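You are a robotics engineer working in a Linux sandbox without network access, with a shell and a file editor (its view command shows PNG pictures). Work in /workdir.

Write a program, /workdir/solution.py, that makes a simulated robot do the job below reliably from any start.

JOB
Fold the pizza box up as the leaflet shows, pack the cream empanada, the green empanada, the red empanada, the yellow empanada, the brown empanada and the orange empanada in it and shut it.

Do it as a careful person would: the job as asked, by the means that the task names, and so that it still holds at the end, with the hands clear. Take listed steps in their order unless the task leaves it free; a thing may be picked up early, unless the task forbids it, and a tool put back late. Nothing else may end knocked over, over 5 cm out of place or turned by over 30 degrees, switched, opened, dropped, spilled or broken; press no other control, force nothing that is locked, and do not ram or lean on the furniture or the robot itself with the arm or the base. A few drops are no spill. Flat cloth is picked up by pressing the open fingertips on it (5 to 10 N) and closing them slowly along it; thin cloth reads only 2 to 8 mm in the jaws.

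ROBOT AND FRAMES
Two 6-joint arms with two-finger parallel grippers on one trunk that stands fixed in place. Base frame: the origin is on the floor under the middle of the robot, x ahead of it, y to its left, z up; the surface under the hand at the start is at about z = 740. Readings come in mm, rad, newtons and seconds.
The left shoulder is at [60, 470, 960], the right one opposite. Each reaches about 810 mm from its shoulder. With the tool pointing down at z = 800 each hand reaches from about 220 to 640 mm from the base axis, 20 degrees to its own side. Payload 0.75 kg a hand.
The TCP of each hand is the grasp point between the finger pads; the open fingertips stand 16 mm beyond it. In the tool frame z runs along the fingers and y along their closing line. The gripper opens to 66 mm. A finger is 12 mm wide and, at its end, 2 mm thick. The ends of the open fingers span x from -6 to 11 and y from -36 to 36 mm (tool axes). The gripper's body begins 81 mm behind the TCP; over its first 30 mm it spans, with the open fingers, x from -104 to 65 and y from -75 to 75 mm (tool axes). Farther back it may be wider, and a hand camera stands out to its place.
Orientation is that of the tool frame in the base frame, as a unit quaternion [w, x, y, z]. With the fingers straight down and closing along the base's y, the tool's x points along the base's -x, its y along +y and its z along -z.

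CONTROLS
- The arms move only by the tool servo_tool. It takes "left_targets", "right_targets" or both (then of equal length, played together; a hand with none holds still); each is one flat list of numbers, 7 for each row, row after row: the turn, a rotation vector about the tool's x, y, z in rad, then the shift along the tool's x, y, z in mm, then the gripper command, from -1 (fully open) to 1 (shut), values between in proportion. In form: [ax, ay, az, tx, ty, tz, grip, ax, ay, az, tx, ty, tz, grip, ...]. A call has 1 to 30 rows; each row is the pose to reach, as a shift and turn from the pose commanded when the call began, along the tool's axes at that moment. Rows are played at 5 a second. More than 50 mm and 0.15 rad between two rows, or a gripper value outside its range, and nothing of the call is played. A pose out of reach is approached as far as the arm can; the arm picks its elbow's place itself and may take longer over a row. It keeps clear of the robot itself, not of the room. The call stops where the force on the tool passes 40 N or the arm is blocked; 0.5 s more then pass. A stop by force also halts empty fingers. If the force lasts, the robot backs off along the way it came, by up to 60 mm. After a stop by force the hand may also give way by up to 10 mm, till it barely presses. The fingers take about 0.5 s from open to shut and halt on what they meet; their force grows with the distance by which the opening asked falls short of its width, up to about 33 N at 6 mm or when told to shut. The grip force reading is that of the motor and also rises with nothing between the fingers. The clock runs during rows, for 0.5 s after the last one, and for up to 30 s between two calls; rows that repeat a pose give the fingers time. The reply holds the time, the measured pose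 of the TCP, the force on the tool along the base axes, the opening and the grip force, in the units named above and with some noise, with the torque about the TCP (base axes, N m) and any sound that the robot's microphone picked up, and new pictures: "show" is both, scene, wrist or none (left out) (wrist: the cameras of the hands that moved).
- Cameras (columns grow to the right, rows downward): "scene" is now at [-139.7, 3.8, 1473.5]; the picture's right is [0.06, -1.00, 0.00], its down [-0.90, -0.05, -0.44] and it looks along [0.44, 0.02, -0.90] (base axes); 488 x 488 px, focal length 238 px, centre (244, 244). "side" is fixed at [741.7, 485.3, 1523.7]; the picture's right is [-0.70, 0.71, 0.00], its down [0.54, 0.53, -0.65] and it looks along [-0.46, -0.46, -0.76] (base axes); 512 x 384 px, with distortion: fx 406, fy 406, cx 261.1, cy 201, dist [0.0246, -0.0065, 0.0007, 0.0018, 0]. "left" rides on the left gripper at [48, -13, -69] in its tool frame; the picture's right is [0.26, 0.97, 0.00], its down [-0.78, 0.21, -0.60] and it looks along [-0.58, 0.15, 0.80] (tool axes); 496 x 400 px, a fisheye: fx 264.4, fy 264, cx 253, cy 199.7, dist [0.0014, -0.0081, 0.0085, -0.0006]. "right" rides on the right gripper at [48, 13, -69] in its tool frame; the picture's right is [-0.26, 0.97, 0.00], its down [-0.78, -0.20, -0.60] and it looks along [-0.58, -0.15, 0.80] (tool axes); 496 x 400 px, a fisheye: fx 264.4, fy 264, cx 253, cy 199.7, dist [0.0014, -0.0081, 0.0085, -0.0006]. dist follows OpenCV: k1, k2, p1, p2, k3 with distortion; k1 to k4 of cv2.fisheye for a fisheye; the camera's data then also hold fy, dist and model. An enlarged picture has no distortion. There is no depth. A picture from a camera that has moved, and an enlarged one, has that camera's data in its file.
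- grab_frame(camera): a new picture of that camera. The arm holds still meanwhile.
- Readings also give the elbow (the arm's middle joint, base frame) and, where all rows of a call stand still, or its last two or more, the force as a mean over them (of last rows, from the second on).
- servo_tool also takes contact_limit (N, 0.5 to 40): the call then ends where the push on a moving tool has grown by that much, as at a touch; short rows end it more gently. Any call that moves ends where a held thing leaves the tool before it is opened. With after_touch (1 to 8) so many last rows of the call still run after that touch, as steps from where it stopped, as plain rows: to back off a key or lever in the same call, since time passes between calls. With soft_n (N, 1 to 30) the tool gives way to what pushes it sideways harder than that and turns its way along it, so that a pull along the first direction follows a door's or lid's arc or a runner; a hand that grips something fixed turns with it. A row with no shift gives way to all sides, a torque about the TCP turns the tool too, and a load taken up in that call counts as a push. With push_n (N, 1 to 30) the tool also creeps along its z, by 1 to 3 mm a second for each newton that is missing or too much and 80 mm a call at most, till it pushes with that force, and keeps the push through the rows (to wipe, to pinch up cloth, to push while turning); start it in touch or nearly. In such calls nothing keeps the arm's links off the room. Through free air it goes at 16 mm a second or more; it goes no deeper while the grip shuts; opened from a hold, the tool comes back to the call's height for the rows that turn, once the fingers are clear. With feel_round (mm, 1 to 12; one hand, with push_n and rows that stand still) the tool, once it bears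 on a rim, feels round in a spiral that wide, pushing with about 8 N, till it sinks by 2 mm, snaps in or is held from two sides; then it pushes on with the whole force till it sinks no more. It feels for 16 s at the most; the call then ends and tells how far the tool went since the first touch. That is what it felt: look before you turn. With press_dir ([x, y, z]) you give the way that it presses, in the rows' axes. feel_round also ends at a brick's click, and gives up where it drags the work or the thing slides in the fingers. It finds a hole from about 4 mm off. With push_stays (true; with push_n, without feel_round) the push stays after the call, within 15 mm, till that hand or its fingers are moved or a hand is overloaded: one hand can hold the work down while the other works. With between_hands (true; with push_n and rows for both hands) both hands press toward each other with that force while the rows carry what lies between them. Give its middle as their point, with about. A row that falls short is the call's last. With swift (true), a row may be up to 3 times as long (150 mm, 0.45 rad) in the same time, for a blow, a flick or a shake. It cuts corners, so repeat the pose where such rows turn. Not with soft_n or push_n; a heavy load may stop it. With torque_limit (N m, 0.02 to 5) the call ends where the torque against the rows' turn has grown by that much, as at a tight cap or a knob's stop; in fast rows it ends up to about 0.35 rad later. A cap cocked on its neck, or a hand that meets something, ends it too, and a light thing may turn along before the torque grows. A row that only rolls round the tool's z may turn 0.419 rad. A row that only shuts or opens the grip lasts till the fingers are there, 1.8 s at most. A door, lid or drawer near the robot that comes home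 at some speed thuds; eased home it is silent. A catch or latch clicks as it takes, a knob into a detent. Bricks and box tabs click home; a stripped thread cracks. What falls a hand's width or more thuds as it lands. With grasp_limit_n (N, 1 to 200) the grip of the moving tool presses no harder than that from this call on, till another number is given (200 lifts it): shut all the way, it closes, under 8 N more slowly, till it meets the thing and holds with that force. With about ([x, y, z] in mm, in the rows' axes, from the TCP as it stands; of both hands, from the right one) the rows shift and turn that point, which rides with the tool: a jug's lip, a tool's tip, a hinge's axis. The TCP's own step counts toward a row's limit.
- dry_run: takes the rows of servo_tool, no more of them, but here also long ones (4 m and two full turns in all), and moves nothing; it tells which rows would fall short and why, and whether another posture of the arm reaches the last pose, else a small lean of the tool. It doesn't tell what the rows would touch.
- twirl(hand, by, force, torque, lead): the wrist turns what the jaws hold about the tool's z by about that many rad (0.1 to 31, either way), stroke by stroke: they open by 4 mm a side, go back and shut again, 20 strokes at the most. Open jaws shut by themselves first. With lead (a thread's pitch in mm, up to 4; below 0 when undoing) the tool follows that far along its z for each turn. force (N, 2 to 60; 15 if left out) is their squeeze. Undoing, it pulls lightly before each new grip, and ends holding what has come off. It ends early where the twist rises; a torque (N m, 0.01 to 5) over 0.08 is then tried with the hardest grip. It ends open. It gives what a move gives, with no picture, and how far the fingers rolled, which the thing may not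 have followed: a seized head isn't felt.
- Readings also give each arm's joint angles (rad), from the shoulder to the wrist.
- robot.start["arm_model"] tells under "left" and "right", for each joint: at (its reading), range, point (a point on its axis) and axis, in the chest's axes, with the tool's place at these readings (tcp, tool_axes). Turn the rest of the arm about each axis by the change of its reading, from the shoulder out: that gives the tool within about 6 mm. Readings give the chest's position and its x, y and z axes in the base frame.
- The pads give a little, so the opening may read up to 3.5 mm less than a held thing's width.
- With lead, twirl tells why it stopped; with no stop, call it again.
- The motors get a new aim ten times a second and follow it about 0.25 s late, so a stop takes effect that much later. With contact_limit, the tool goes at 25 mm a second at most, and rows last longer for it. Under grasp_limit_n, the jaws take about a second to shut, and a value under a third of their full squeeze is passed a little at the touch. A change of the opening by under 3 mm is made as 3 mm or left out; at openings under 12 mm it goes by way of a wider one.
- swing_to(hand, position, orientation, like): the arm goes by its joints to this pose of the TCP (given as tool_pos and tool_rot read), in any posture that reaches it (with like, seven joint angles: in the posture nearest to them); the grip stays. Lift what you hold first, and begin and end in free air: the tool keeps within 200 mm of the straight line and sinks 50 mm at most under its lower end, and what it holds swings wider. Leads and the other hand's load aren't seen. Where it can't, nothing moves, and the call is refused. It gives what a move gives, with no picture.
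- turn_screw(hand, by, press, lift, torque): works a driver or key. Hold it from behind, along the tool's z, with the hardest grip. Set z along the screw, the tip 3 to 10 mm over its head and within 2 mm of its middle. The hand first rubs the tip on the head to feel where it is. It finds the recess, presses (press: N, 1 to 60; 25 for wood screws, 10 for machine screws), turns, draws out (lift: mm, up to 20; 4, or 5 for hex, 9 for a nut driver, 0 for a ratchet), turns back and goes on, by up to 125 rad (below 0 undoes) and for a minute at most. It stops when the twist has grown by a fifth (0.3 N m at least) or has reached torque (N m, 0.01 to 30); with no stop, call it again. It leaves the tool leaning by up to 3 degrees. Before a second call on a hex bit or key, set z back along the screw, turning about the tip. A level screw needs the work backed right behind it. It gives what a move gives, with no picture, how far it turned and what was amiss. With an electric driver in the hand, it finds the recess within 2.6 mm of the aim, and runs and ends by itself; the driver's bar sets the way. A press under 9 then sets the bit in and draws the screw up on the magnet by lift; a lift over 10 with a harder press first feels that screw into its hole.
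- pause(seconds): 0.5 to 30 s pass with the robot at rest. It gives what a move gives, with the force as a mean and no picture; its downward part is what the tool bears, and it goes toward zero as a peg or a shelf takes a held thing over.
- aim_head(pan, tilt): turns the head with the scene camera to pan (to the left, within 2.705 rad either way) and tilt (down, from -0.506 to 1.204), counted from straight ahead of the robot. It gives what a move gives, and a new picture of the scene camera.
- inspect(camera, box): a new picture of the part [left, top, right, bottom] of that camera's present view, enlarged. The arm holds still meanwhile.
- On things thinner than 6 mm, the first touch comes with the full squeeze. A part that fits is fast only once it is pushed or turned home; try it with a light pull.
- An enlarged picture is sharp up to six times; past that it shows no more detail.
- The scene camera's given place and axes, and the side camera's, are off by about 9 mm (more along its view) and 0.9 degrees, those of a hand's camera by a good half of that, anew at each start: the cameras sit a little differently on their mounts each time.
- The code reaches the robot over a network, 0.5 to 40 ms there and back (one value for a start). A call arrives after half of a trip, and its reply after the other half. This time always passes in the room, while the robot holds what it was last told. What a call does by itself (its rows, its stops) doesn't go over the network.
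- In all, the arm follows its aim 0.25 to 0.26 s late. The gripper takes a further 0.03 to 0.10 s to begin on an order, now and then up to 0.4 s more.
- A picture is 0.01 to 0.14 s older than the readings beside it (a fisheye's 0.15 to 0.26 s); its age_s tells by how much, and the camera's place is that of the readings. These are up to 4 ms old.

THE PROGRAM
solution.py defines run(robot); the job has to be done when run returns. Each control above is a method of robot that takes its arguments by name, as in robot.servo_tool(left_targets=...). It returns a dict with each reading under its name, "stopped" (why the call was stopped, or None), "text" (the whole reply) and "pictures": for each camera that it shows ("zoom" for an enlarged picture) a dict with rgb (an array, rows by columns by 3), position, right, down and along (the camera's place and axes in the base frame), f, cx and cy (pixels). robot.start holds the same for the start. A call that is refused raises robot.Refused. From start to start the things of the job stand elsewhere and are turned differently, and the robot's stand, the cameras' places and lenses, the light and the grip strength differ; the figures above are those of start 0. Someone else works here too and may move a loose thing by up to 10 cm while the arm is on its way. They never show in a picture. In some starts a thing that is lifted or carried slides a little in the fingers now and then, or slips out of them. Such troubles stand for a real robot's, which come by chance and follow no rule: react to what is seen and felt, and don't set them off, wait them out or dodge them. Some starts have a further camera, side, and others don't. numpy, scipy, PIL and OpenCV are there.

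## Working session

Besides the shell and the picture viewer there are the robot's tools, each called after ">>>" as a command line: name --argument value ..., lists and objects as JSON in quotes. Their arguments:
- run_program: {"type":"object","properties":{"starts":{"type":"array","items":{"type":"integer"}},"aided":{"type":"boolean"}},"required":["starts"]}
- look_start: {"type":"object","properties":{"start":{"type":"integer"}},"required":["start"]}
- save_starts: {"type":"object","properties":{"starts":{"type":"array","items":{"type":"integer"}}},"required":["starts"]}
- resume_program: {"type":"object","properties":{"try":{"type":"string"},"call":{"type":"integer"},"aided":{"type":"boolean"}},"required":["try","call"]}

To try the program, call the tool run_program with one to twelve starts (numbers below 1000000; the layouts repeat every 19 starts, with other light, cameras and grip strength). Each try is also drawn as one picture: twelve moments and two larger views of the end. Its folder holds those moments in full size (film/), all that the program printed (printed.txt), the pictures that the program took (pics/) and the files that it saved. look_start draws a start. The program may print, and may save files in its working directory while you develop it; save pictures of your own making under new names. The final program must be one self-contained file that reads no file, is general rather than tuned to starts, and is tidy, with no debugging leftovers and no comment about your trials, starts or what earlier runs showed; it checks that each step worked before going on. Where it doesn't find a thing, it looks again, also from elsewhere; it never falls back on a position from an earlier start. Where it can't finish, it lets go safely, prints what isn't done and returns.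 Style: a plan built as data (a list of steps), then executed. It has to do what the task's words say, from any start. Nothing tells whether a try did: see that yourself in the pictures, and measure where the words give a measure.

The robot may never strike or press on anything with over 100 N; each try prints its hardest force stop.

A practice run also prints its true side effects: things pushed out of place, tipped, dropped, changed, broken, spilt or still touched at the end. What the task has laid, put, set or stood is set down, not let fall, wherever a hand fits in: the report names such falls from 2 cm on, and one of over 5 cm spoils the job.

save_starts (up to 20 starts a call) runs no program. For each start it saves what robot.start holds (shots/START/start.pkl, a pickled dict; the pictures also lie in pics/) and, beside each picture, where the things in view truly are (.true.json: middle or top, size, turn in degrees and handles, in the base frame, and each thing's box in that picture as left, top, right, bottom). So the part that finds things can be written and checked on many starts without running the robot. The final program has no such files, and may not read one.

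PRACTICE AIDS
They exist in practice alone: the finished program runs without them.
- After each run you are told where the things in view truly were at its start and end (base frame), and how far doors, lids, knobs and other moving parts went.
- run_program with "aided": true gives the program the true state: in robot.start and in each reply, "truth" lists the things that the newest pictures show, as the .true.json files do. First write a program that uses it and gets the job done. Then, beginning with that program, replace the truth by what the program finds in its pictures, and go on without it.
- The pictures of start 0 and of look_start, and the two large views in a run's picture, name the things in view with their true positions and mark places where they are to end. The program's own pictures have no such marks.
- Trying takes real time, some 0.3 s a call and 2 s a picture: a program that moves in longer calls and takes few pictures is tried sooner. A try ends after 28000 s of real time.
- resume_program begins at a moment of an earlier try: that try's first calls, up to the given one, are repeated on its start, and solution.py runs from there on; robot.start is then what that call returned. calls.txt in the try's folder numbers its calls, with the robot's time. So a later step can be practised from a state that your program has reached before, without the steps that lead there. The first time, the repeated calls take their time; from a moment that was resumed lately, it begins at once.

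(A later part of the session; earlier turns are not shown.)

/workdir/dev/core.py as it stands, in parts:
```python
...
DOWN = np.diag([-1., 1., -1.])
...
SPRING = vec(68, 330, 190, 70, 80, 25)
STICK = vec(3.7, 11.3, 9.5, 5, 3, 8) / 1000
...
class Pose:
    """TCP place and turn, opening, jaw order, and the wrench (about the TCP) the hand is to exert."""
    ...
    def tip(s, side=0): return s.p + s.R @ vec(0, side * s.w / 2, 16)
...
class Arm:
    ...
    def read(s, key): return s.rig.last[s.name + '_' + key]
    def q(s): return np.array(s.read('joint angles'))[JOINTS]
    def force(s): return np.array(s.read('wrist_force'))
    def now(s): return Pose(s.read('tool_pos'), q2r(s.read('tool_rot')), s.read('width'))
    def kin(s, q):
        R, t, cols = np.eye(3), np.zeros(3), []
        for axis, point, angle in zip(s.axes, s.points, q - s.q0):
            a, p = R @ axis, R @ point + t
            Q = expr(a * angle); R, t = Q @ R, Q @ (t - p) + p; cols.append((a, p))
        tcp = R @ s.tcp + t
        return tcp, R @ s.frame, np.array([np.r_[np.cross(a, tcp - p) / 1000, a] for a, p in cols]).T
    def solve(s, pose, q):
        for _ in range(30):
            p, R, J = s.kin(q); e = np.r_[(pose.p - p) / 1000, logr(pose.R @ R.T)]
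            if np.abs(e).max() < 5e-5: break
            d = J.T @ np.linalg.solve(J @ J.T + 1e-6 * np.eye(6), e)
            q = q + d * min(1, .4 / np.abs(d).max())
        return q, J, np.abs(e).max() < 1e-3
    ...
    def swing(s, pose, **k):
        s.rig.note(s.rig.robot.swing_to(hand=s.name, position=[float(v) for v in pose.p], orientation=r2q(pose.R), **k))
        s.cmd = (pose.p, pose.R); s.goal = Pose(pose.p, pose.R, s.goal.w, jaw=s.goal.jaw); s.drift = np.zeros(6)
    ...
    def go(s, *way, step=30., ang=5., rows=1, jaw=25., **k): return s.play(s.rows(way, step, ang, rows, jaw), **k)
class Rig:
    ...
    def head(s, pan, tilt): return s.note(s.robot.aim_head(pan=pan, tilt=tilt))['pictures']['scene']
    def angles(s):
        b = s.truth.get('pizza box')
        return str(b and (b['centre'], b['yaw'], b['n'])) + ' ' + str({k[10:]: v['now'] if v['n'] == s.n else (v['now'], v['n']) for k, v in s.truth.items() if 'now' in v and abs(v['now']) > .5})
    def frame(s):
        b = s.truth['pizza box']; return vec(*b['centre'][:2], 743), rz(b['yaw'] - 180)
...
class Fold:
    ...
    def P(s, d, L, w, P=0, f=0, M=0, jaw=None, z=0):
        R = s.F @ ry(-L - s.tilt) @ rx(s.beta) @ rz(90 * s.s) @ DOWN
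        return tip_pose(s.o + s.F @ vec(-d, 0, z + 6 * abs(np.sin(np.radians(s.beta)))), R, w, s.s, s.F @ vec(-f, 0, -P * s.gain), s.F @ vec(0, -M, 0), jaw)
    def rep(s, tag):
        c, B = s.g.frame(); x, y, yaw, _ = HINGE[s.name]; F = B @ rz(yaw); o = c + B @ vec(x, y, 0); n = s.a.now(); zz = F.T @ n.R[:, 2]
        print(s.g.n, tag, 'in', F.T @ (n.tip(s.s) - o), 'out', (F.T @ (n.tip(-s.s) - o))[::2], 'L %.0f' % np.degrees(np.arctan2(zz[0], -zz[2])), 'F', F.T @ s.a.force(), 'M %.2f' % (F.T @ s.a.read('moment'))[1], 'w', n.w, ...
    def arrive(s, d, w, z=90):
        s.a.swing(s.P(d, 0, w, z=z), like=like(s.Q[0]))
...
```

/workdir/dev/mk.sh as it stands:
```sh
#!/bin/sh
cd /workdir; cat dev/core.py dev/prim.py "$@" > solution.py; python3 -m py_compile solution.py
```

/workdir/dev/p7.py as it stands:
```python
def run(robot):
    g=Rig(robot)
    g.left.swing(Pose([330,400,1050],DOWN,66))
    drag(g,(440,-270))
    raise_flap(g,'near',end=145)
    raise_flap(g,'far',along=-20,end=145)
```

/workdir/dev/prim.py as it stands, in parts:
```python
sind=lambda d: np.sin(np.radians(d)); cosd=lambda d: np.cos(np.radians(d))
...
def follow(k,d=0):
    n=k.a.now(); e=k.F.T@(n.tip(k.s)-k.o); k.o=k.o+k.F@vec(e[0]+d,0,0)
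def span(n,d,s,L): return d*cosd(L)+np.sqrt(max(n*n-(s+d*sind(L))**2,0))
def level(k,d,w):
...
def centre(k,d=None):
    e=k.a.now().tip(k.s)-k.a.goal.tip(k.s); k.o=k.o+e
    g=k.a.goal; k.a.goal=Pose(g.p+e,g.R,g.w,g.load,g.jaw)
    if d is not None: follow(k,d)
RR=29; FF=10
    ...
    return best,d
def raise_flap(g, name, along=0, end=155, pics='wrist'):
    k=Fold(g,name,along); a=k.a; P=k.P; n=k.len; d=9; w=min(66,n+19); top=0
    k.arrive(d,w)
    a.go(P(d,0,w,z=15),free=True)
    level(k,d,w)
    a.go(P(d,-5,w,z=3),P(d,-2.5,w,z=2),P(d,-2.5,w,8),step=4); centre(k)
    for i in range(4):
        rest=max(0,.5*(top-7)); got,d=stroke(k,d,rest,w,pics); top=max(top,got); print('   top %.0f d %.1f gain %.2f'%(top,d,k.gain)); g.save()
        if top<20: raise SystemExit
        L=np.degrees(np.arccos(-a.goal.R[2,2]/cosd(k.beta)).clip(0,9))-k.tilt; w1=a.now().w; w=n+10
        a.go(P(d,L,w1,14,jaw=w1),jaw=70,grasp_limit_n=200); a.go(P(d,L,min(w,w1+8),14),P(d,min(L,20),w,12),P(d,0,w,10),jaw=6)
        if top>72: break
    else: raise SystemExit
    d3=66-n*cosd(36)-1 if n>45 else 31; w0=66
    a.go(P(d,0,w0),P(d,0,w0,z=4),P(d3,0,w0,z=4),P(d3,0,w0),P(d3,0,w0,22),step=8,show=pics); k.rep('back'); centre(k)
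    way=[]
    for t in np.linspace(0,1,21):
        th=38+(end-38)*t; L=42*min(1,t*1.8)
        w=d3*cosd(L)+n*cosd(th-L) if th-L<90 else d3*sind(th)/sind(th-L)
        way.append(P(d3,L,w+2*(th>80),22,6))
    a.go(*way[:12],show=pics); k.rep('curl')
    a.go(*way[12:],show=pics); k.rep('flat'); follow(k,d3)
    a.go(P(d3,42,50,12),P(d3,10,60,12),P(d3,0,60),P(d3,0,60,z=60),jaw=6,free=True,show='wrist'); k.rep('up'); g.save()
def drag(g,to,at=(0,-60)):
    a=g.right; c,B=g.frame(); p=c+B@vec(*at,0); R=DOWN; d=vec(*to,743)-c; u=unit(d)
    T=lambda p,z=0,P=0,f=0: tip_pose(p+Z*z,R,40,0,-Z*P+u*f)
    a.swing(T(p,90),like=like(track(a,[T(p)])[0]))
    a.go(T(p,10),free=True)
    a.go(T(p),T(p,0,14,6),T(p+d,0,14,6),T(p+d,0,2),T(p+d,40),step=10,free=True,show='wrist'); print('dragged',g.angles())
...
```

>>> run_program --starts '[4]' --aided true

```text
start 4: the program ran to its end; ended at 23 s after 14 calls; force stops 1, the hardest at 40 N; side effects: pz box right side is still touched; picture: runs/047_start4/film.png
truly, at the start (base frame, mm): pizza box middle [359.0, -200.0, 741.0], turned 179.0 degrees; empanada middle [427.0, 194.0, 754.0], turned -91.0 degrees; pizza box inside top [359.0, -201.0, 743.0], turned 179.0 degrees; empanada middle [436.0, 292.0, 754.0], turned -101.0 degrees; empanada middle [505.0, 187.0, 754.0], turned -98.0 degrees; empanada middle [514.0, 285.0, 754.0], turned -88.0 degrees; empanada middle [582.0, 179.0, 754.0], turned -90.0 degrees; empanada middle [592.0, 278.0, 754.0], turned -99.0 degrees; baking sheet middle [508.0, 236.0, 744.0], turned -95.0 degrees; pizza box front wall middle [360.0, -69.0, 741.0], turned to -0.0 degrees (shut 90.0, open 0.0); pizza box wall top middle [360.0, -42.0, 741.0], turned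 to 0.0 degrees (shut 90.0, open 0.0); pizza box inner wall middle [360.0, -15.0, 741.0], turned to 0.0 degrees (shut 90.0, open 0.0); pizza box right front ear middle [234.0, -66.0, 741.0], turned to -0.0 degrees (shut 90.0, open 0.0); pizza box left front ear middle [485.0, -69.0, 741.0], turned to -0.0 degrees (shut 90.0, open 0.0); pizza box right side middle [233.0, -199.0, 741.0], turned to 0.0 degrees (shut 90.0, open 0.0); pizza box left side middle [484.0, -201.0, 741.0], turned to 0.0 degrees (shut 90.0, open 0.0)
truly, at the end (base frame, mm): pizza box middle [446.0, -257.0, 741.0], turned 178.0 degrees; empanada middle [427.0, 194.0, 754.0], turned -91.0 degrees; pizza box inside top [446.0, -259.0, 743.0], turned 178.0 degrees; empanada middle [436.0, 292.0, 754.0], turned -101.0 degrees; empanada middle [505.0, 187.0, 754.0], turned -98.0 degrees; empanada middle [514.0, 285.0, 754.0], turned -88.0 degrees; empanada middle [582.0, 179.0, 754.0], turned -90.0 degrees; empanada middle [592.0, 278.0, 754.0], turned -99.0 degrees; pizza box right side middle [320.0, -254.0, 741.0], turned to -0.0 degrees (shut 90.0, open 0.0); pizza box right back ear middle [317.0, -384.0, 742.0], turned to 0.1 degrees (shut 90.0, open 0.0); pizza box right front ear middle [324.0, -121.0, 742.0], turned to 0.4 degrees (shut 90.0, open 0.0); pizza box back wall middle [442.0, -388.0, 742.0], turned to 0.0 degrees (shut 90.0, open 0.0); pizza box front wall middle [449.0, -126.0, 742.0], turned to 0.0 degrees (shut 90.0, open 0.0); pizza box wall top middle [450.0, -99.0, 742.0], turned to -0.0 degrees (shut 90.0, open 0.0); pizza box inner wall middle [451.0, -72.0, 742.0], turned to -0.0 degrees (shut 90.0, open 0.0); pizza box left side middle [571.0, -261.0, 742.0], turned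 to 0.0 degrees (shut 90.0, open 0.0)
truly, parts that move: pizza box front wall turns from 90 (shut) to 0 (open) degrees: -0 at the start, -0 to 0.2 on the way, 0 at the end; pizza box wall top turns from 90 (shut) to 0 (open) degrees: 0 at the start, 0 to 0 on the way, -0 at the end; pizza box inner wall turns from 90 (shut) to 0 (open) degrees: 0 at the start, 0 to 0 on the way, -0 at the end; pizza box right front ear turns from 90 (shut) to 0 (open) degrees: -0 at the start, -0 to 0.5 on the way, 0.4 at the end; pizza box left front ear turns from 90 (shut) to 0 (open) degrees: -0 at the start, -0 to -0 on the way, -0 at the end; pizza box right side turns from 90 (shut) to 0 (open) degrees: 0 at the start, 0 to 1.7 on the way, -0 at the end; pizza box left side turns from 90 (shut) to 0 (open) degrees: 0 at the start, 0 to 0 on the way, 0 at the end; pizza box back wall turns from 90 (shut) to 0 (open) degrees: -0 at the start, -0 to -0 on the way, 0 at the end
dragged [433.0, -253.0, 742.0] 1.0 
near s -1 beta 0 ease 0.43
   level tilt 0.0 z 742.3
10 gauge in [-4.7 -4.4 -0.4] out [47.2 -3.4] L -3 F [ 6.3  2.1 14. ] M 0.12 w 52.0 gf 2.7 [433.0, -254.0, 741.0] 1.0 
11 touch in [-4.1 -3.2 -0.4] out [46.8 -3.5] L -3 F [ 5.1  1.7 18.6] M 0.36 w 51.0 gf 7.1 [434.0, -254.0, 741.0] 0.0 
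  [13] stopped in row 3 (right hand): the force on the tool passed its limit at 40 N (the readings are from after the stop); the commanded pose is now the measured one
13 pinch in [ 4.6 -3.8 -0.3] out [47.8 -1.9] L -2 F [0.6 0.4 1.7] M 0.06 w 43.3 gf 2.3 [440.0, -257.0, 741.0] -1.0 
14 roll in [24.8  5.4 -2.1] out [24.8 -2.1] L 12 F [ 4.7 -0.  14.9] M -0.09 w 0.0 gf 9.6 [446.0, -257.0, 741.0] -2.0 
   top 0 d 4.0 gain 1.35
```

```bash
cd /workdir; python3 - <<'E'
s=open('dev/prim.py').read()
i=s.index('RR=29'); j=s.index('def raise_flap')
new='''RR=24; FF=8
def stroke(k,d,rest,w0,pics):
    """inner tip is down at d; pinch the edge and roll; gives the angle reached while the edge was held"""
    a=k.a; P=k.P; n=k.len; g=k.g; s=n*sind(rest); w=span(n,d,s,0)-1; L0=0
    if rest<8:
        L0=-np.degrees(3/n)
        a.go(P(d,L0*n/w0,w0,7),P(d,L0,n,7,jaw=n-1),rows=3,grasp_limit_n=200); d=1; w=a.now().w; a.goal=P(d,L0,w,7); centre(k); k.rep('gauge')
        plan=((1.5,10),(7,15),(14,20),(30,21),(47,16))
    else: plan=((0,10),(20,18),(45,16))
    best=0; t0=0
    for t,grip in plan:
        W=lambda t: span(n,d,s,t)-span(n,d,s,0)+w-grip*.08
        T=lambda t: P(d,L0+t,W(t),RR,FF-max(0,t-25)*.2,min(.5,t*.04),jaw=0)
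        a.go(*[T(t0)]*3,*[T(x) for x in np.linspace(t0,t,int((t-t0)/3)+2)[1:]],jaw=70,grasp_limit_n=grip/g.grip,show=pics); k.rep('roll'); t0=t
        if a.now().w<W(t)-12: break
        w+=a.now().w-W(t); a.goal=T(t)
        if t>14: g.grip=float(np.clip(g.grip*a.read('finger_force')/grip,.75,1.1)) if grip>20 else g.grip
        best=t+np.degrees(np.arcsin(min(1,(s+d*sind(t))/n))); centre(k)
    follow(k,d)
    return best,d
'''
open('dev/prim.py','w').write(s[:i]+new+s[j:])
E
dev/mk.sh dev/p7.py
```

```text
(no output)
```

>>> run_program --starts '[4]' --aided true

```text
start 4: the program ran to its end; ended at 25 s after 14 calls; force stops 0; side effects: pz box right side is still touched; picture: runs/048_start4/film.png
truly, at the start (base frame, mm): pizza box middle [359.0, -200.0, 741.0], turned 179.0 degrees; empanada middle [427.0, 194.0, 754.0], turned -91.0 degrees; pizza box inside top [359.0, -201.0, 743.0], turned 179.0 degrees; empanada middle [436.0, 292.0, 754.0], turned -101.0 degrees; empanada middle [505.0, 187.0, 754.0], turned -98.0 degrees; empanada middle [514.0, 285.0, 754.0], turned -88.0 degrees; empanada middle [582.0, 179.0, 754.0], turned -90.0 degrees; empanada middle [592.0, 278.0, 754.0], turned -99.0 degrees; baking sheet middle [508.0, 236.0, 744.0], turned -95.0 degrees; pizza box front wall middle [360.0, -69.0, 741.0], turned to -0.0 degrees (shut 90.0, open 0.0); pizza box wall top middle [360.0, -42.0, 741.0], turned to 0.0 degrees (shut 90.0, open 0.0); pizza box inner wall middle [360.0, -15.0, 741.0], turned to 0.0 degrees (shut 90.0, open 0.0); pizza box right front ear middle [234.0, -66.0, 741.0], turned to -0.0 degrees (shut 90.0, open 0.0); pizza box left front ear middle [485.0, -69.0, 741.0], turned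 to -0.0 degrees (shut 90.0, open 0.0); pizza box right side middle [233.0, -199.0, 741.0], turned to 0.0 degrees (shut 90.0, open 0.0); pizza box left side middle [484.0, -201.0, 741.0], turned to 0.0 degrees (shut 90.0, open 0.0)
truly, at the end (base frame, mm): pizza box middle [437.0, -254.0, 741.0], turned -179.0 degrees; empanada middle [427.0, 194.0, 754.0], turned -91.0 degrees; pizza box inside top [437.0, -255.0, 743.0], turned -179.0 degrees; empanada middle [436.0, 292.0, 754.0], turned -101.0 degrees; empanada middle [505.0, 187.0, 754.0], turned -98.0 degrees; empanada middle [514.0, 285.0, 754.0], turned -88.0 degrees; empanada middle [582.0, 179.0, 754.0], turned -90.0 degrees; empanada middle [592.0, 278.0, 754.0], turned -99.0 degrees; pizza box right side middle [311.0, -256.0, 743.0], turned to 4.0 degrees (shut 90.0, open 0.0); pizza box right back ear middle [314.0, -387.0, 743.0], turned to 0.2 degrees (shut 90.0, open 0.0); pizza box right front ear middle [308.0, -124.0, 743.0], turned to 0.0 degrees (shut 90.0, open 0.0); pizza box back wall middle [440.0, -384.0, 741.0], turned to -0.0 degrees (shut 90.0, open 0.0); pizza box front wall middle [434.0, -123.0, 742.0], turned to 0.1 degrees (shut 90.0, open 0.0); pizza box wall top middle [433.0, -96.0, 742.0], turned to -0.0 degrees (shut 90.0, open 0.0); pizza box inner wall middle [433.0, -69.0, 742.0], turned to -0.0 degrees (shut 90.0, open 0.0); pizza box left side middle [562.0, -251.0, 742.0], turned to 0.0 degrees (shut 90.0, open 0.0)
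truly, parts that move: pizza box front wall turns from 90 (shut) to 0 (open) degrees: -0 at the start, -0 to 0.1 on the way, 0.1 at the end; pizza box wall top turns from 90 (shut) to 0 (open) degrees: 0 at the start, 0 to 0 on the way, -0 at the end; pizza box inner wall turns from 90 (shut) to 0 (open) degrees: 0 at the start, 0 to 0 on the way, -0 at the end; pizza box right front ear turns from 90 (shut) to 0 (open) degrees: -0 at the start, -0 to -0 on the way, 0 at the end; pizza box left front ear turns from 90 (shut) to 0 (open) degrees: -0 at the start, -0 to -0 on the way, -0 at the end; pizza box right side turns from 90 (shut) to 0 (open) degrees: 0 at the start, 0 to 12.1 on the way, 4 at the end; pizza box left side turns from 90 (shut) to 0 (open) degrees: 0 at the start, 0 to 0 on the way, 0 at the end; pizza box back wall turns from 90 (shut) to 0 (open) degrees: -0 at the start, -0 to -0 on the way, -0 at the end
dragged [434.0, -254.0, 742.0] 1.0 
near s -1 beta 0 ease 0.43
   level tilt -0.0 z 742.3
10 gauge in [-0.8 -5.2 -0.2] out [47.2 -2.7] L -3 F [ 6.8  2.9 12.5] M 0.26 w 48.1 gf 1.6 [437.0, -255.0, 741.0] 1.0 
11 roll in [ 4.2 -4.1 -0.5] out [46.8 -2.1] L -2 F [ 8.   1.3 23.3] M -0.71 w 42.6 gf 8.4 [442.0, -256.0, 742.0] 0.0 
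12 roll in [ 4.8 -1.8 -0.5] out [45.9  2. ] L 3 F [ 9.   4.6 23.2] M 0.60 w 41.2 gf 13.9 [442.0, -256.0, 741.0] 0.0 rs=5
13 roll in [ 4.6  0.4 -0.4] out [44.9  7.2] L 11 F [ 9.8  4.3 24.8] M 0.68 w 41.1 gf 23.7 [442.0, -256.0, 741.0] 0.0 rs=12
14 roll in [13.5  7.  -1.7] out [13.5 -1.7] L 26 F [2.8 2.4 3. ] M 0.04 w 0.0 gf 18.8 [437.0, -254.0, 741.0] 1.0 rs=4
   top 14 d 1.0 gain 1.00
```

```bash
cd /workdir; cat > dev/t2.py <<'E'
def probe(g,name,along,caps,recentre):
    k=Fold(g,name,along); a=k.a; P=k.P; n=k.len; d=9; w0=min(66,n+19)
    k.arrive(d,w0); a.go(P(d,0,w0,z=15),free=True,grasp_limit_n=200); level(k,d,w0)
    L0=-np.degrees(3/n)
    a.go(P(d,-5,w0,z=3),P(d,-2.5,w0,z=2),P(d,-2.5,w0,8),step=4); centre(k)
    a.go(P(d,L0*n/w0,w0,7),P(d,L0,n+3,7),rows=3); d=3; w=a.now().w; a.goal=P(d,L0,w,7); centre(k)
    a.go(P(d,L0+1,w,RR,4),rows=2); centre(k); k.rep('press')
    key={'near':'right side','far':'left side','nwing':'right lid wing','fwing':'left lid wing','flap':'lid flap'}[name]
    for t,cap in caps:
        T=P(d,L0+t,w-1,RR,FF,min(.5,t*.04),jaw=0)
        a.go(T,T,T,ang=2,jaw=70,show='wrist',**({'grasp_limit_n':cap} if cap else {})); nw=a.now(); e=k.F.T@(nw.tip(k.s)-k.o); zz=k.F.T@nw.R[:,2]
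        print('t %g cap %s: dL %.1f flap %.1f w %.1f gf %.1f'%(t,cap,np.degrees(np.arctan2(zz[0],-zz[2]))-k.tilt-L0,g.truth['pizza box '+key]['now'],nw.w,a.read('finger_force')),k.F.T@a.force(),e)
        if nw.w<20: break
        if recentre: centre(k)
    L=L0+t; a.go(P(d,L,a.now().w,8,jaw=a.now().w),jaw=70,grasp_limit_n=200); a.go(P(d,L,w0,z=10),P(d,0,w0,z=60),jaw=8,free=True,show='wrist'); print(g.angles())
def run(robot):
    g=Rig(robot)
    g.left.swing(Pose([330,400,1050],DOWN,66))
    drag(g,(440,-270))
    probe(g,'near',0,[(1,12),(4,24)]+[(t,0) for t in (7,10,13,16,20,25,32)],False)
    probe(g,'far',-20,[(1,12),(4,24)]+[(t,0) for t in (7,10,13,16,20,25,32)],False)
E
dev/mk.sh dev/t2.py
```

```text
(no output)
```

>>> run_program --starts '[4]' --aided true

```text
start 4: the program ran to its end; ended at 42 s after 27 calls; force stops 0; side effects: none; picture: runs/049_start4/film.png
truly, at the start (base frame, mm): pizza box middle [359.0, -200.0, 741.0], turned 179.0 degrees; empanada middle [427.0, 194.0, 754.0], turned -91.0 degrees; pizza box inside top [359.0, -201.0, 743.0], turned 179.0 degrees; empanada middle [436.0, 292.0, 754.0], turned -101.0 degrees; empanada middle [505.0, 187.0, 754.0], turned -98.0 degrees; empanada middle [514.0, 285.0, 754.0], turned -88.0 degrees; empanada middle [582.0, 179.0, 754.0], turned -90.0 degrees; empanada middle [592.0, 278.0, 754.0], turned -99.0 degrees; baking sheet middle [508.0, 236.0, 744.0], turned -95.0 degrees; pizza box front wall middle [360.0, -69.0, 741.0], turned to -0.0 degrees (shut 90.0, open 0.0); pizza box wall top middle [360.0, -42.0, 741.0], turned to 0.0 degrees (shut 90.0, open 0.0); pizza box inner wall middle [360.0, -15.0, 741.0], turned to 0.0 degrees (shut 90.0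, open 0.0); pizza box right front ear middle [234.0, -66.0, 741.0], turned to -0.0 degrees (shut 90.0, open 0.0); pizza box left front ear middle [485.0, -69.0, 741.0], turned to -0.0 degrees (shut 90.0, open 0.0); pizza box right side middle [233.0, -199.0, 741.0], turned to 0.0 degrees (shut 90.0, open 0.0); pizza box left side middle [484.0, -201.0, 741.0], turned to 0.0 degrees (shut 90.0, open 0.0)
truly, at the end (base frame, mm): pizza box middle [391.0, -253.0, 742.0], turned -180.0 degrees; empanada middle [427.0, 194.0, 754.0], turned -91.0 degrees; pizza box inside top [391.0, -254.0, 743.0], turned -180.0 degrees; empanada middle [436.0, 292.0, 754.0], turned -101.0 degrees; empanada middle [505.0, 187.0, 754.0], turned -98.0 degrees; empanada middle [514.0, 285.0, 754.0], turned -88.0 degrees; empanada middle [582.0, 179.0, 754.0], turned -90.0 degrees; empanada middle [592.0, 278.0, 754.0], turned -99.0 degrees; pizza box left side middle [517.0, -252.0, 742.0], turned to -0.0 degrees (shut 90.0, open 0.0); pizza box left back ear middle [517.0, -383.0, 742.0], turned to 1.0 degrees (shut 90.0, open 0.0); pizza box leaflet middle [738.0, -288.0, 873.0], turned -85.0 degrees; pizza box left front ear middle [516.0, -120.0, 742.0], turned to 0.8 degrees (shut 90.0, open 0.0); pizza box back wall middle [391.0, -383.0, 742.0], turned to -0.0 degrees (shut 90.0, open 0.0); pizza box front wall middle [391.0, -122.0, 742.0], turned to 0.0 degrees (shut 90.0, open 0.0); pizza box left lid wing middle [507.0, -512.0, 742.0], turned to 0.0 degrees (shut 90.0, open 0.0); pizza box wall top middle [391.0, -94.0, 742.0], turned to -0.0 degrees (shut 90.0, open 0.0)
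truly, parts that move: pizza box front wall turns from 90 (shut) to 0 (open) degrees: -0 at the start, -0 to 0.6 on the way, 0 at the end; pizza box wall top turns from 90 (shut) to 0 (open) degrees: 0 at the start, 0 to 0 on the way, -0 at the end; pizza box inner wall turns from 90 (shut) to 0 (open) degrees: 0 at the start, 0 to 0 on the way, -0 at the end; pizza box right front ear turns from 90 (shut) to 0 (open) degrees: -0 at the start, -0 to 0.2 on the way, 0.2 at the end; pizza box left front ear turns from 90 (shut) to 0 (open) degrees: -0 at the start, -0 to 0.8 on the way, 0.8 at the end; pizza box right side turns from 90 (shut) to 0 (open) degrees: 0 at the start, 0 to 3.6 on the way, 0 at the end; pizza box left side turns from 90 (shut) to 0 (open) degrees: 0 at the start, -0.1 to 0.1 on the way, -0 at the end; pizza box back wall turns from 90 (shut) to 0 (open) degrees: -0 at the start, -0 to -0 on the way, -0 at the end
dragged [434.0, -253.0, 742.0] 1.0 
near s -1 beta 0 ease 0.43
   level tilt 0.0 z 742.4
11 press in [-4.7 -4.2 -0.4] out [47.3 -2.9] L -3 F [ 4.1  1.9 22.7] M 0.62 w 52.1 gf 2.3 [434.0, -254.0, 741.0] 1.0 
t 1 cap 12: dL 1.1 flap 0.8 w 51.6 gf 10.8 [10.5  3.1 26.7] [-3.7  0.1 -0. ]
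t 4 cap 24: dL 3.8 flap 3.6 w 51.2 gf 23.7 [ 8.6  3.5 22.6] [-3.4  1.  -0.1]
t 7 cap 0: dL 6.0 flap -0.0 w 0.0 gf 18.5 [-2.1 -0.2  9.3] [11.3  3.6 -0.8]
[444.0, -252.0, 742.0] 0.0 
far s 1 beta 0 ease 0.25
   level tilt 0.2 z 741.7
23 press in [ -3.1 -18.9  -2.2] out [48.3 -3.8] L -2 F [ 9.6  3.3 15.8] M 0.26 w 51.4 gf 0.9 [439.0, -253.0, 741.0] 0.0 
t 1 cap 12: dL 1.6 flap 0.0 w 49.4 gf 11.2 [10.8  0.2 15.6] [-3.5 -0.3  0.3]
t 4 cap 24: dL 3.7 flap -0.1 w 0.0 gf 18.5 [ 9.8  1.5 17.4] [20.1 -0.4  0.9]
[391.0, -253.0, 742.0] 0.0
```

```bash
cd /workdir; cat > dev/t2.py <<'E'
KEY={'near':'right side','far':'left side','nwing':'right lid wing','fwing':'left lid wing','flap':'lid flap'}
def attempt(g,name,along,R,f,d,plan,slide):
    k=Fold(g,name,along); a=k.a; P=k.P; n=k.len; w0=min(66,n+d+14); d0=d+5
    if np.linalg.norm(a.now().p-k.P(d0,0,w0).p)>90: k.arrive(d0,w0)
    a.go(P(d0,0,w0,z=15),free=True,grasp_limit_n=200); level(k,d0,w0)
    L0=-np.degrees(3/(n+d))
    a.go(P(d0,-5,w0,z=3),P(d0,-2.5,w0,z=2),P(d0,-2.5,w0,8),step=4); centre(k)
    a.go(P(d0,L0*n/w0,w0,7),P(d0,L0,n+d,7,jaw=n+d-.5),rows=3); w=a.now().w; a.goal=P(d,L0,w,7); centre(k)
    a.go(P(d,L0+.8,w,R*.8,f*.4),rows=2); centre(k)
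    out='%s R%g f%g d%g: w%.1f'%(name,R,f,d,w); t0=.8
    for t,cap in plan:
        T=lambda t: P(d+slide*(t-t0),L0+t,w+span(n,d,0,t)-span(n,d,0,t0)-.3,R,f*(1-max(0,t-25)*.02),min(.5,t*.04),jaw=0)
        r=a.go(*[T(t0)]*(4 if cap else 1),*[T(x) for x in np.linspace(t0,t,int((t-t0)/3)+2)[1:]],jaw=70,show='wrist',**({'grasp_limit_n':cap} if cap else {}))
        w1=a.now().w; F=k.F.T@a.force()
        out+=' | %g/%g: %.1f w%.1f g%.0f F%.0f,%.0f'%(t,cap,g.truth['pizza box '+KEY[name]]['now'],w1,a.read('finger_force'),F[0],F[2])
        if w1<w-15 or r['stopped']: break
        k.o=k.o-k.F@X*slide*(t-t0); w=w1; t0=t; a.goal=T(t); centre(k)
    print(out); L=L0+t
    a.go(P(d,L,a.now().w,6,jaw=a.now().w),jaw=70,grasp_limit_n=200); a.go(P(d,L,w0,z=8),P(d,0,w0,z=50),jaw=8,free=True,show='wrist'); print('   ',g.angles())
    return t0>25
def run(robot):
    g=Rig(robot)
    g.left.swing(Pose([330,400,1050],DOWN,66))
    drag(g,(440,-270))
    for name,along in (('near',0),('far',-20),('nwing',0),('fwing',0)):
        for R,f,d,plan in ((28,11,3,((5,12),(12,19),(22,0),(33,0),(46,14))),(28,11,10,((5,12),(12,17),(22,0),(33,14),(46,10))),(24,10,1,((7,12),(12,17),(22,21),(33,0),(46,14)))):
            if attempt(g,name,along,R,f,d,plan,.15): break
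        g.head(-.5,1.1)
        if np.linalg.norm(g.frame()[0][:2]-(435,-265))>35: drag(g,(440,-270))
E
dev/mk.sh dev/t2.py; sed -i "s/; print(name, 's', s.s, 'beta'.*$//" dev/core.py; sed -i "s/; print('   level tilt.*$//" dev/prim.py; dev/mk.sh dev/t2.py
```

```text
(no output)
```

>>> run_program --starts '[4]' --aided true

```text
start 4: the program ran to its end; ended at 228 s after 134 calls; force stops 0; side effects: none; picture: runs/050_start4/film.png
truly, at the start (base frame, mm): pizza box middle [359.0, -200.0, 741.0], turned 179.0 degrees; empanada middle [427.0, 194.0, 754.0], turned -91.0 degrees; pizza box inside top [359.0, -201.0, 743.0], turned 179.0 degrees; empanada middle [436.0, 292.0, 754.0], turned -101.0 degrees; empanada middle [505.0, 187.0, 754.0], turned -98.0 degrees; empanada middle [514.0, 285.0, 754.0], turned -88.0 degrees; empanada middle [582.0, 179.0, 754.0], turned -90.0 degrees; empanada middle [592.0, 278.0, 754.0], turned -99.0 degrees; baking sheet middle [508.0, 236.0, 744.0], turned -95.0 degrees; pizza box front wall middle [360.0, -69.0, 741.0], turned to -0.0 degrees (shut 90.0, open 0.0); pizza box wall top middle [360.0, -42.0, 741.0], turned to 0.0 degrees (shut 90.0, open 0.0); pizza box inner wall middle [360.0, -15.0, 741.0], turned to 0.0 degrees (shut 90.0, open 0.0); pizza box right front ear middle [234.0, -66.0, 741.0], turned to -0.0 degrees (shut 90.0, open 0.0); pizza box left front ear middle [485.0, -69.0, 741.0], turned to -0.0 degrees (shut 90.0, open 0.0); pizza box right side middle [233.0, -199.0, 741.0], turned to 0.0 degrees (shut 90.0, open 0.0); pizza box left side middle [484.0, -201.0, 741.0], turned to 0.0 degrees (shut 90.0, open 0.0)
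truly, at the end (base frame, mm): pizza box middle [430.0, -267.0, 742.0], turned 173.0 degrees; empanada middle [427.0, 194.0, 754.0], turned -91.0 degrees; pizza box inside top [430.0, -268.0, 743.0], turned 173.0 degrees; empanada middle [436.0, 292.0, 754.0], turned -101.0 degrees; empanada middle [505.0, 187.0, 754.0], turned -98.0 degrees; empanada middle [514.0, 285.0, 754.0], turned -88.0 degrees; empanada middle [582.0, 179.0, 754.0], turned -90.0 degrees; empanada middle [592.0, 278.0, 754.0], turned -99.0 degrees; pizza box left lid wing middle [513.0, -539.0, 745.0], turned to 9.6 degrees (shut 90.0, open 0.0); pizza box lid middle [398.0, -521.0, 741.0], turned to 0.0 degrees (shut 90.0, open 0.0); pizza box left back ear middle [538.0, -411.0, 744.0], turned to 0.3 degrees (shut 90.0, open 0.0); pizza box lid flap middle [383.0, -641.0, 742.0], turned to 0.1 degrees (shut 90.0, open 0.0); pizza box back wall middle [414.0, -396.0, 742.0], turned to -0.0 degrees (shut 90.0, open 0.0); pizza box right lid wing middle [283.0, -510.0, 742.0], turned to 0.4 degrees (shut 90.0, open 0.0); pizza box left side middle [555.0, -282.0, 744.0], turned to 5.4 degrees (shut 90.0, open 0.0); pizza box right back ear middle [290.0, -380.0, 743.0], turned to 0.0 degrees (shut 90.0, open 0.0)
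truly, parts that move: pizza box front wall turns from 90 (shut) to 0 (open) degrees: -0 at the start, -0 to 0.2 on the way, 0 at the end; pizza box wall top turns from 90 (shut) to 0 (open) degrees: 0 at the start, 0 to 0 on the way, -0 at the end; pizza box inner wall turns from 90 (shut) to 0 (open) degrees: 0 at the start, 0 to 0 on the way, -0 at the end; pizza box right front ear turns from 90 (shut) to 0 (open) degrees: -0 at the start, -0 to 0.1 on the way, 0 at the end; pizza box left front ear turns from 90 (shut) to 0 (open) degrees: -0 at the start, -0 to 0.4 on the way, 0.4 at the end; pizza box right side turns from 90 (shut) to 0 (open) degrees: 0 at the start, 0 to 12.7 on the way, 2.4 at the end; pizza box left side turns from 90 (shut) to 0 (open) degrees: 0 at the start, 0 to 23.2 on the way, 5.4 at the end; pizza box back wall turns from 90 (shut) to 0 (open) degrees: -0 at the start, -0.1 to 0.3 on the way, -0 at the end
dragged [434.0, -253.0, 742.0] 1.0 
near R28 f11 d3: w51.9 | 5/12: 3.0 w49.8 g12 F8,23 | 12/19: 0.6 w0.0 g8 F0,8
    [449.0, -255.0, 742.0] -2.0 
near R28 f11 d10: w57.6 | 5/12: 4.0 w54.7 g11 F9,21 | 12/17: 12.7 w53.0 g9 F8,18 | 22/0: 0.0 w0.0 g19 F2,3
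    [465.0, -259.0, 742.0] -5.0 
near R24 f10 d1: w49.3 | 7/12: 6.8 w47.3 g11 F12,25 | 12/17: 12.4 w47.1 g14 F13,25 | 22/21: 2.4 w8.6 g1 F1,9
    [475.0, -268.0, 742.0] -6.0 rs=2
dragged [448.0, -270.0, 741.0] -7.0 rs=2
far R28 f11 d3: w51.2 | 5/12: 3.6 w44.9 g11 F13,23 | 12/19: 10.0 w43.6 g16 F11,25 | 22/0: -0.0 w0.0 g1 F-5,29
    [424.0, -266.0, 742.0] -9.0 rs=2'
  [63] stopped in row 3 (right hand): the held thing left the tool; the commanded pose is now the measured one
far R28 f11 d10: w58.1 | 5/12: 3.6 w48.8 g12 F11,21 | 12/17: 11.0 w47.5 g14 F11,22 | 22/0: 19.8 w45.8 g14 F10,23 | 33/14: 2.2 w0.0 g0 F-1,4
    [379.0, -253.0, 742.0] -11.0 rs=2' ls=3
far R24 f10 d1: w48.8 | 7/12: 8.1 w41.7 g10 F11,17 | 12/17: 13.2 w41.2 g13 F9,19 | 22/21: 23.2 w40.0 g17 F8,21 | 33/0: 2.3 w0.0 g19 F3,7
    [341.0, -245.0, 742.0] -11.0 rs=2' ls=5
dragged [445.0, -270.0, 742.0] -11.0 rs=2 ls=5
nwing R28 f11 d3: w43.0 | 5/12: -0.0 w9.0 g0 F2,2
    [455.0, -269.0, 742.0] -8.0 rs=2 ls=5'
nwing R28 f11 d10: w50.8 | 5/12: 2.7 w48.4 g11 F10,17 | 12/17: 0.0 w12.0 g0 F1,5
    [476.0, -270.0, 742.0] -6.0 rs=2 ls=5'
nwing R24 f10 d1: w40.7 | 7/12: 5.7 w37.2 g11 F14,29 | 12/17: 10.8 w37.1 g14 F10,21 | 22/21: 0.2 w0.0 g19 F2,4
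    [481.0, -266.0, 742.0] -6.0 rs=2 ls=5'
dragged [437.0, -267.0, 741.0] -6.0 rs=2 ls=5
fwing R28 f11 d3: w42.4 | 5/12: 4.4 w39.6 g11 F12,23 | 12/19: 11.2 w39.3 g18 F14,22 | 22/0: 21.0 w38.4 g16 F13,23 | 33/0: 31.6 w36.8 g17 F12,20 | 46/14: 9.6 w0.0 g0 F-1,25
    [430.0, -267.0, 742.0] -7.0 rs=2' ls=5 llw=10
```

```bash
cd /workdir; python3 - <<'E'
s=open('dev/t2.py').read()
s=s.replace("w1=a.now().w; F=k.F.T@a.force()","w1=a.now().w; F=k.F.T@a.force(); J=a.kin(a.q())[2]; Fr=k.F.T@(-np.linalg.solve(J.T,SPRING*STICK*a.drift)[:3])")
s=s.replace("F%.0f,%.0f'%","F%.0f,%.0f(%.0f,%.0f)'%").replace("F[0],F[2])","F[0],F[2],Fr[0],Fr[2])")
i=s.index("        for R,f,d,plan"); j=s.index("            if attempt")
s=s[:i]+"        for R,f,d,plan in ((34,13,6,((2,18),(12,0),(24,0),(44,0))),(34,13,6,((2,22),(40,0)))):\n"+s[j:]
s=s.replace("(('near',0),('far',-20),('nwing',0),('fwing',0))","(('far',-20),('near',0),('nwing',0))").replace("a.go(P(d,L0+.8,w,R*.8,f*.4),rows=2)","a.go(P(d,L0+1,w,R*.85,f*.6),rows=2)").replace("t0=.8","t0=1")
open('dev/t2.py','w').write(s)
E
dev/mk.sh dev/t2.py
```

```text
(no output)
```

>>> run_program --starts '[4,18]' --aided true

```text
start 4: the program ran to its end; ended at 129 s after 78 calls; force stops 4, the hardest at 45 N; side effects: none; picture: runs/051_start4/film.png
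truly, at the start (base frame, mm): pizza box middle [359.0, -200.0, 741.0], turned 179.0 degrees; empanada middle [427.0, 194.0, 754.0], turned -91.0 degrees; pizza box inside top [359.0, -201.0, 743.0], turned 179.0 degrees; empanada middle [436.0, 292.0, 754.0], turned -101.0 degrees; empanada middle [505.0, 187.0, 754.0], turned -98.0 degrees; empanada middle [514.0, 285.0, 754.0], turned -88.0 degrees; empanada middle [582.0, 179.0, 754.0], turned -90.0 degrees; empanada middle [592.0, 278.0, 754.0], turned -99.0 degrees; baking sheet middle [508.0, 236.0, 744.0], turned -95.0 degrees; pizza box front wall middle [360.0, -69.0, 741.0], turned to -0.0 degrees (shut 90.0, open 0.0); pizza box wall top middle [360.0, -42.0, 741.0], turned to 0.0 degrees (shut 90.0, open 0.0); pizza box inner wall middle [360.0, -15.0, 741.0], turned to 0.0 degrees (shut 90.0, open 0.0); pizza box right front ear middle [234.0, -66.0, 741.0], turned to -0.0 degrees (shut 90.0, open 0.0); pizza box left front ear middle [485.0, -69.0, 741.0], turned to -0.0 degrees (shut 90.0, open 0.0); pizza box right side middle [233.0, -199.0, 741.0], turned to 0.0 degrees (shut 90.0, open 0.0); pizza box left side middle [484.0, -201.0, 741.0], turned to 0.0 degrees (shut 90.0, open 0.0)
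truly, at the end (base frame, mm): pizza box middle [438.0, -267.0, 742.0], turned 177.0 degrees; empanada middle [427.0, 194.0, 754.0], turned -91.0 degrees; pizza box inside top [438.0, -269.0, 743.0], turned 177.0 degrees; empanada middle [436.0, 292.0, 754.0], turned -101.0 degrees; empanada middle [505.0, 187.0, 754.0], turned -98.0 degrees; empanada middle [514.0, 285.0, 754.0], turned -88.0 degrees; empanada middle [582.0, 179.0, 754.0], turned -90.0 degrees; empanada middle [592.0, 278.0, 754.0], turned -99.0 degrees; pizza box back wall middle [431.0, -398.0, 741.0], turned to -0.0 degrees (shut 90.0, open 0.0); pizza box left side middle [562.0, -274.0, 751.0], turned to 22.4 degrees (shut 90.0, open 0.0); pizza box left back ear middle [554.0, -404.0, 751.0], turned to -0.0 degrees (shut 90.0, open 0.0); pizza box right side middle [313.0, -260.0, 742.0], turned to 0.0 degrees (shut 90.0, open 0.0); pizza box right back ear middle [305.0, -390.0, 742.0], turned to 1.2 degrees (shut 90.0, open 0.0); pizza box front wall middle [446.0, -136.0, 742.0], turned to 0.0 degrees (shut 90.0, open 0.0); pizza box lid middle [423.0, -523.0, 741.0], turned to 0.0 degrees (shut 90.0, open 0.0); pizza box wall top middle [447.0, -109.0, 742.0], turned to -0.0 degrees (shut 90.0, open 0.0)
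truly, parts that move: pizza box front wall turns from 90 (shut) to 0 (open) degrees: -0 at the start, -0 to 0.8 on the way, 0 at the end; pizza box wall top turns from 90 (shut) to 0 (open) degrees: 0 at the start, 0 to 0 on the way, -0 at the end; pizza box inner wall turns from 90 (shut) to 0 (open) degrees: 0 at the start, 0 to 0 on the way, -0 at the end; pizza box right front ear turns from 90 (shut) to 0 (open) degrees: -0 at the start, -0 to 1.2 on the way, 1.1 at the end; pizza box left front ear turns from 90 (shut) to 0 (open) degrees: -0 at the start, -0 to 0.1 on the way, -0 at the end; pizza box right side turns from 90 (shut) to 0 (open) degrees: 0 at the start, 0 to 0.1 on the way, 0 at the end; pizza box left side turns from 90 (shut) to 0 (open) degrees: 0 at the start, 0 to 51.9 on the way, 22.4 at the end; pizza box back wall turns from 90 (shut) to 0 (open) degrees: -0 at the start, -0.1 to 0.1 on the way, -0 at the end
dragged [433.0, -253.0, 742.0] 1.0 
far R34 f13 d6: w53.7 | 2/18: 0.6 w51.4 g18 F16,28(24,-7) | 12/0: 11.4 w50.4 g17 F16,29(20,-7) | 24/0: 24.3 w49.4 g14 F15,30(17,-7) | 44/0: 10.3 w0.0 g8 F-2,25(8,5)
    [396.0, -253.0, 742.0] -1.0 ls=10
far R34 f13 d6: w54.7 | 2/22: 12.3 w44.3 g24 F14,28(21,-7) | 40/0: 51.9 w43.7 g24 F13,28(14,-9)
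    [374.0, -244.0, 742.0] -3.0 ls=22
dragged [444.0, -271.0, 742.0] -3.0 ls=22
  [39] stopped in row 5 (right hand): the force on the tool passed its limit at 40 N (the readings are from after the stop); the commanded pose is now the measured one
near R34 f13 d6: w54.5 | 2/18: 0.0 w52.3 g0 F-1,2(12,10)
    [455.0, -275.0, 742.0] -4.0 ls=22
  [48] stopped in row 2 (right hand): the force on the tool passed its limit at 40 N (the readings are from after the stop); the commanded pose is now the measured one
near R34 f13 d6: w54.2 | 2/22: -0.0 w42.2 g3 F-2,3(12,10)
    [464.0, -279.0, 742.0] -6.0 ls=22
  [55] stopped in row 6 (right hand): the force on the tool passed its limit at 42 N (the readings are from after the stop); the commanded pose is now the measured one
nwing R34 f13 d6: w46.4 | 2/18: 0.2 w43.2 g13 F11,20(14,13) | 12/0: 10.1 w41.9 g17 F13,25(14,11) | 24/0: 0.1 w0.0 g18 F3,7(15,10)
    [480.0, -278.0, 742.0] -5.0 ls=22'
  [72] stopped in row 9 (right hand): the force on the tool passed its limit at 45 N (the readings are from after the stop); the commanded pose is now the measured one
nwing R34 f13 d6: w49.8 | 2/22: 0.7 w46.0 g24 F13,28(14,12) | 40/0: 4.8 w44.1 g0 F-0,3(15,10)
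    [484.0, -276.0, 742.0] -4.0 ls=22' rlw=5
dragged [438.0, -267.0, 742.0] -3.0 ls=22 rlw=5'

start 18: the program ran to its end; ended at 133 s after 79 calls; force stops 3, the hardest at 40 N; side effects: none; picture: runs/051_start18/film.png
truly, at the start (base frame, mm): pizza box middle [383.0, -314.0, 741.0], turned 170.0 degrees; empanada middle [460.0, 176.0, 754.0], turned 134.0 degrees; pizza box inside top [383.0, -316.0, 743.0], turned 170.0 degrees; empanada middle [524.0, 101.0, 754.0], turned 124.0 degrees; empanada middle [401.0, 126.0, 754.0], turned 127.0 degrees; empanada middle [465.0, 50.0, 754.0], turned 137.0 degrees; empanada middle [341.0, 75.0, 754.0], turned 135.0 degrees; empanada middle [405.0, 0.0, 754.0], turned 126.0 degrees; baking sheet middle [434.0, 89.0, 744.0], turned 130.0 degrees; pizza box front wall middle [405.0, -185.0, 741.0], turned to -0.0 degrees (shut 90.0, open 0.0); pizza box right front ear middle [282.0, -162.0, 741.0], turned to -0.0 degrees (shut 90.0, open 0.0); pizza box right side middle [259.0, -293.0, 741.0], turned to 0.0 degrees (shut 90.0, open 0.0); pizza box wall top middle [410.0, -158.0, 741.0], turned to 0.0 degrees (shut 90.0, open 0.0); pizza box inner wall middle [414.0, -132.0, 741.0], turned to 0.0 degrees (shut 90.0, open 0.0); pizza box left front ear middle [529.0, -205.0, 741.0], turned to -0.0 degrees (shut 90.0, open 0.0); pizza box left side middle [507.0, -336.0, 741.0], turned to 0.0 degrees (shut 90.0, open 0.0)
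truly, at the end (base frame, mm): pizza box middle [462.0, -269.0, 742.0], turned -177.0 degrees; empanada middle [463.0, 188.0, 754.0], turned 137.0 degrees; pizza box inside top [462.0, -271.0, 743.0], turned -177.0 degrees; empanada middle [530.0, 115.0, 754.0], turned 127.0 degrees; empanada middle [407.0, 135.0, 754.0], turned 130.0 degrees; empanada middle [474.0, 62.0, 754.0], turned 140.0 degrees; empanada middle [349.0, 81.0, 754.0], turned 138.0 degrees; empanada middle [416.0, 9.0, 754.0], turned 129.0 degrees; pizza box right lid wing middle [360.0, -534.0, 742.0], turned to 0.1 degrees (shut 90.0, open 0.0); pizza box lid middle [476.0, -525.0, 741.0], turned to 0.0 degrees (shut 90.0, open 0.0); pizza box right back ear middle [344.0, -406.0, 748.0], turned to 0.2 degrees (shut 90.0, open 0.0); pizza box lid flap middle [482.0, -646.0, 742.0], turned to 0.2 degrees (shut 90.0, open 0.0); pizza box back wall middle [469.0, -400.0, 742.0], turned to -0.0 degrees (shut 90.0, open 0.0); pizza box left lid wing middle [592.0, -522.0, 742.0], turned to 0.1 degrees (shut 90.0, open 0.0); pizza box right side middle [337.0, -276.0, 748.0], turned to 15.0 degrees (shut 90.0, open 0.0); pizza box left back ear middle [593.0, -392.0, 750.0], turned to 0.1 degrees (shut 90.0, open 0.0)
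truly, parts that move: pizza box front wall turns from 90 (shut) to 0 (open) degrees: -0 at the start, -0 to 0.3 on the way, 0.2 at the end; pizza box right front ear turns from 90 (shut) to 0 (open) degrees: -0 at the start, -0 to 0.1 on the way, 0.1 at the end; pizza box right side turns from 90 (shut) to 0 (open) degrees: 0 at the start, 0 to 38.7 on the way, 15 at the end; pizza box wall top turns from 90 (shut) to 0 (open) degrees: 0 at the start, 0 to 0 on the way, 0 at the end; pizza box inner wall turns from 90 (shut) to 0 (open) degrees: 0 at the start, 0 to 0 on the way, 0 at the end; pizza box left front ear turns from 90 (shut) to 0 (open) degrees: -0 at the start, -0 to 0.1 on the way, 0 at the end; pizza box left side turns from 90 (shut) to 0 (open) degrees: 0 at the start, 0 to 46.2 on the way, 20.7 at the end; pizza box back wall turns from 90 (shut) to 0 (open) degrees: -0 at the start, -0.1 to 0.1 on the way, -0 at the end
dragged [429.0, -285.0, 742.0] -9.0 
far R34 f13 d6: w54.0 | 2/18: 1.1 w50.7 g16 F15,28(20,-7) | 12/0: 11.8 w50.3 g16 F14,27(18,-7) | 24/0: 24.5 w49.2 g15 F13,28(16,-8) | 44/0: 6.6 w0.0 g4 F-3,27(4,14)
    [393.0, -281.0, 742.0] -8.0 ls=7
far R34 f13 d6: w54.0 | 2/22: 8.1 w51.4 g19 F12,27(18,-8) | 40/0: 46.2 w44.8 g19 F6,29(7,7)
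    [354.0, -280.0, 742.0] -7.0 ls=20
dragged [429.0, -271.0, 741.0] 1.0 ls=20
  [40] stopped in row 3 (right hand): the force on the tool passed its limit at 40 N (the readings are from after the stop); the commanded pose is now the measured one
near R34 f13 d6: w55.5 | 2/18: 1.3 w54.4 g16 F12,28(12,11) | 12/0: 1.4 w57.7 g1 F-2,0(13,11)
    [461.0, -270.0, 741.0] 1.0 ls=19'
near R34 f13 d6: w54.4 | 2/22: 1.2 w54.0 g19 F13,23(13,10) | 40/0: 38.7 w44.0 g20 F14,32(17,9)
  [51] stopped in row 3 (right hand): the force on the tool passed its limit at 40 N (the readings are from after the stop); the commanded pose is now the measured one
    [475.0, -274.0, 742.0] 0.0 rs=15 ls=21
dragged [441.0, -271.0, 741.0] 0.0 rs=15 ls=21
nwing R34 f13 d6: w49.2 | 2/18: 1.0 w48.8 g16 F14,28(14,12) | 12/0: 12.0 w47.7 g17 F15,28(14,11) | 24/0: 0.1 w0.0 g26 F-0,8(15,10)
    [457.0, -271.0, 742.0] 2.0 rs=15 ls=21'
  [76] stopped in row 7 (right hand): the force on the tool passed its limit at 40 N (the readings are from after the stop); the commanded pose is now the measured one
nwing R34 f13 d6: w46.2 | 2/22: 1.5 w45.5 g19 F12,26(14,12) | 40/0: 0.0 w46.6 g0 F-2,0(15,10)
    [462.0, -269.0, 742.0] 3.0 rs=15 ls=21'
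```

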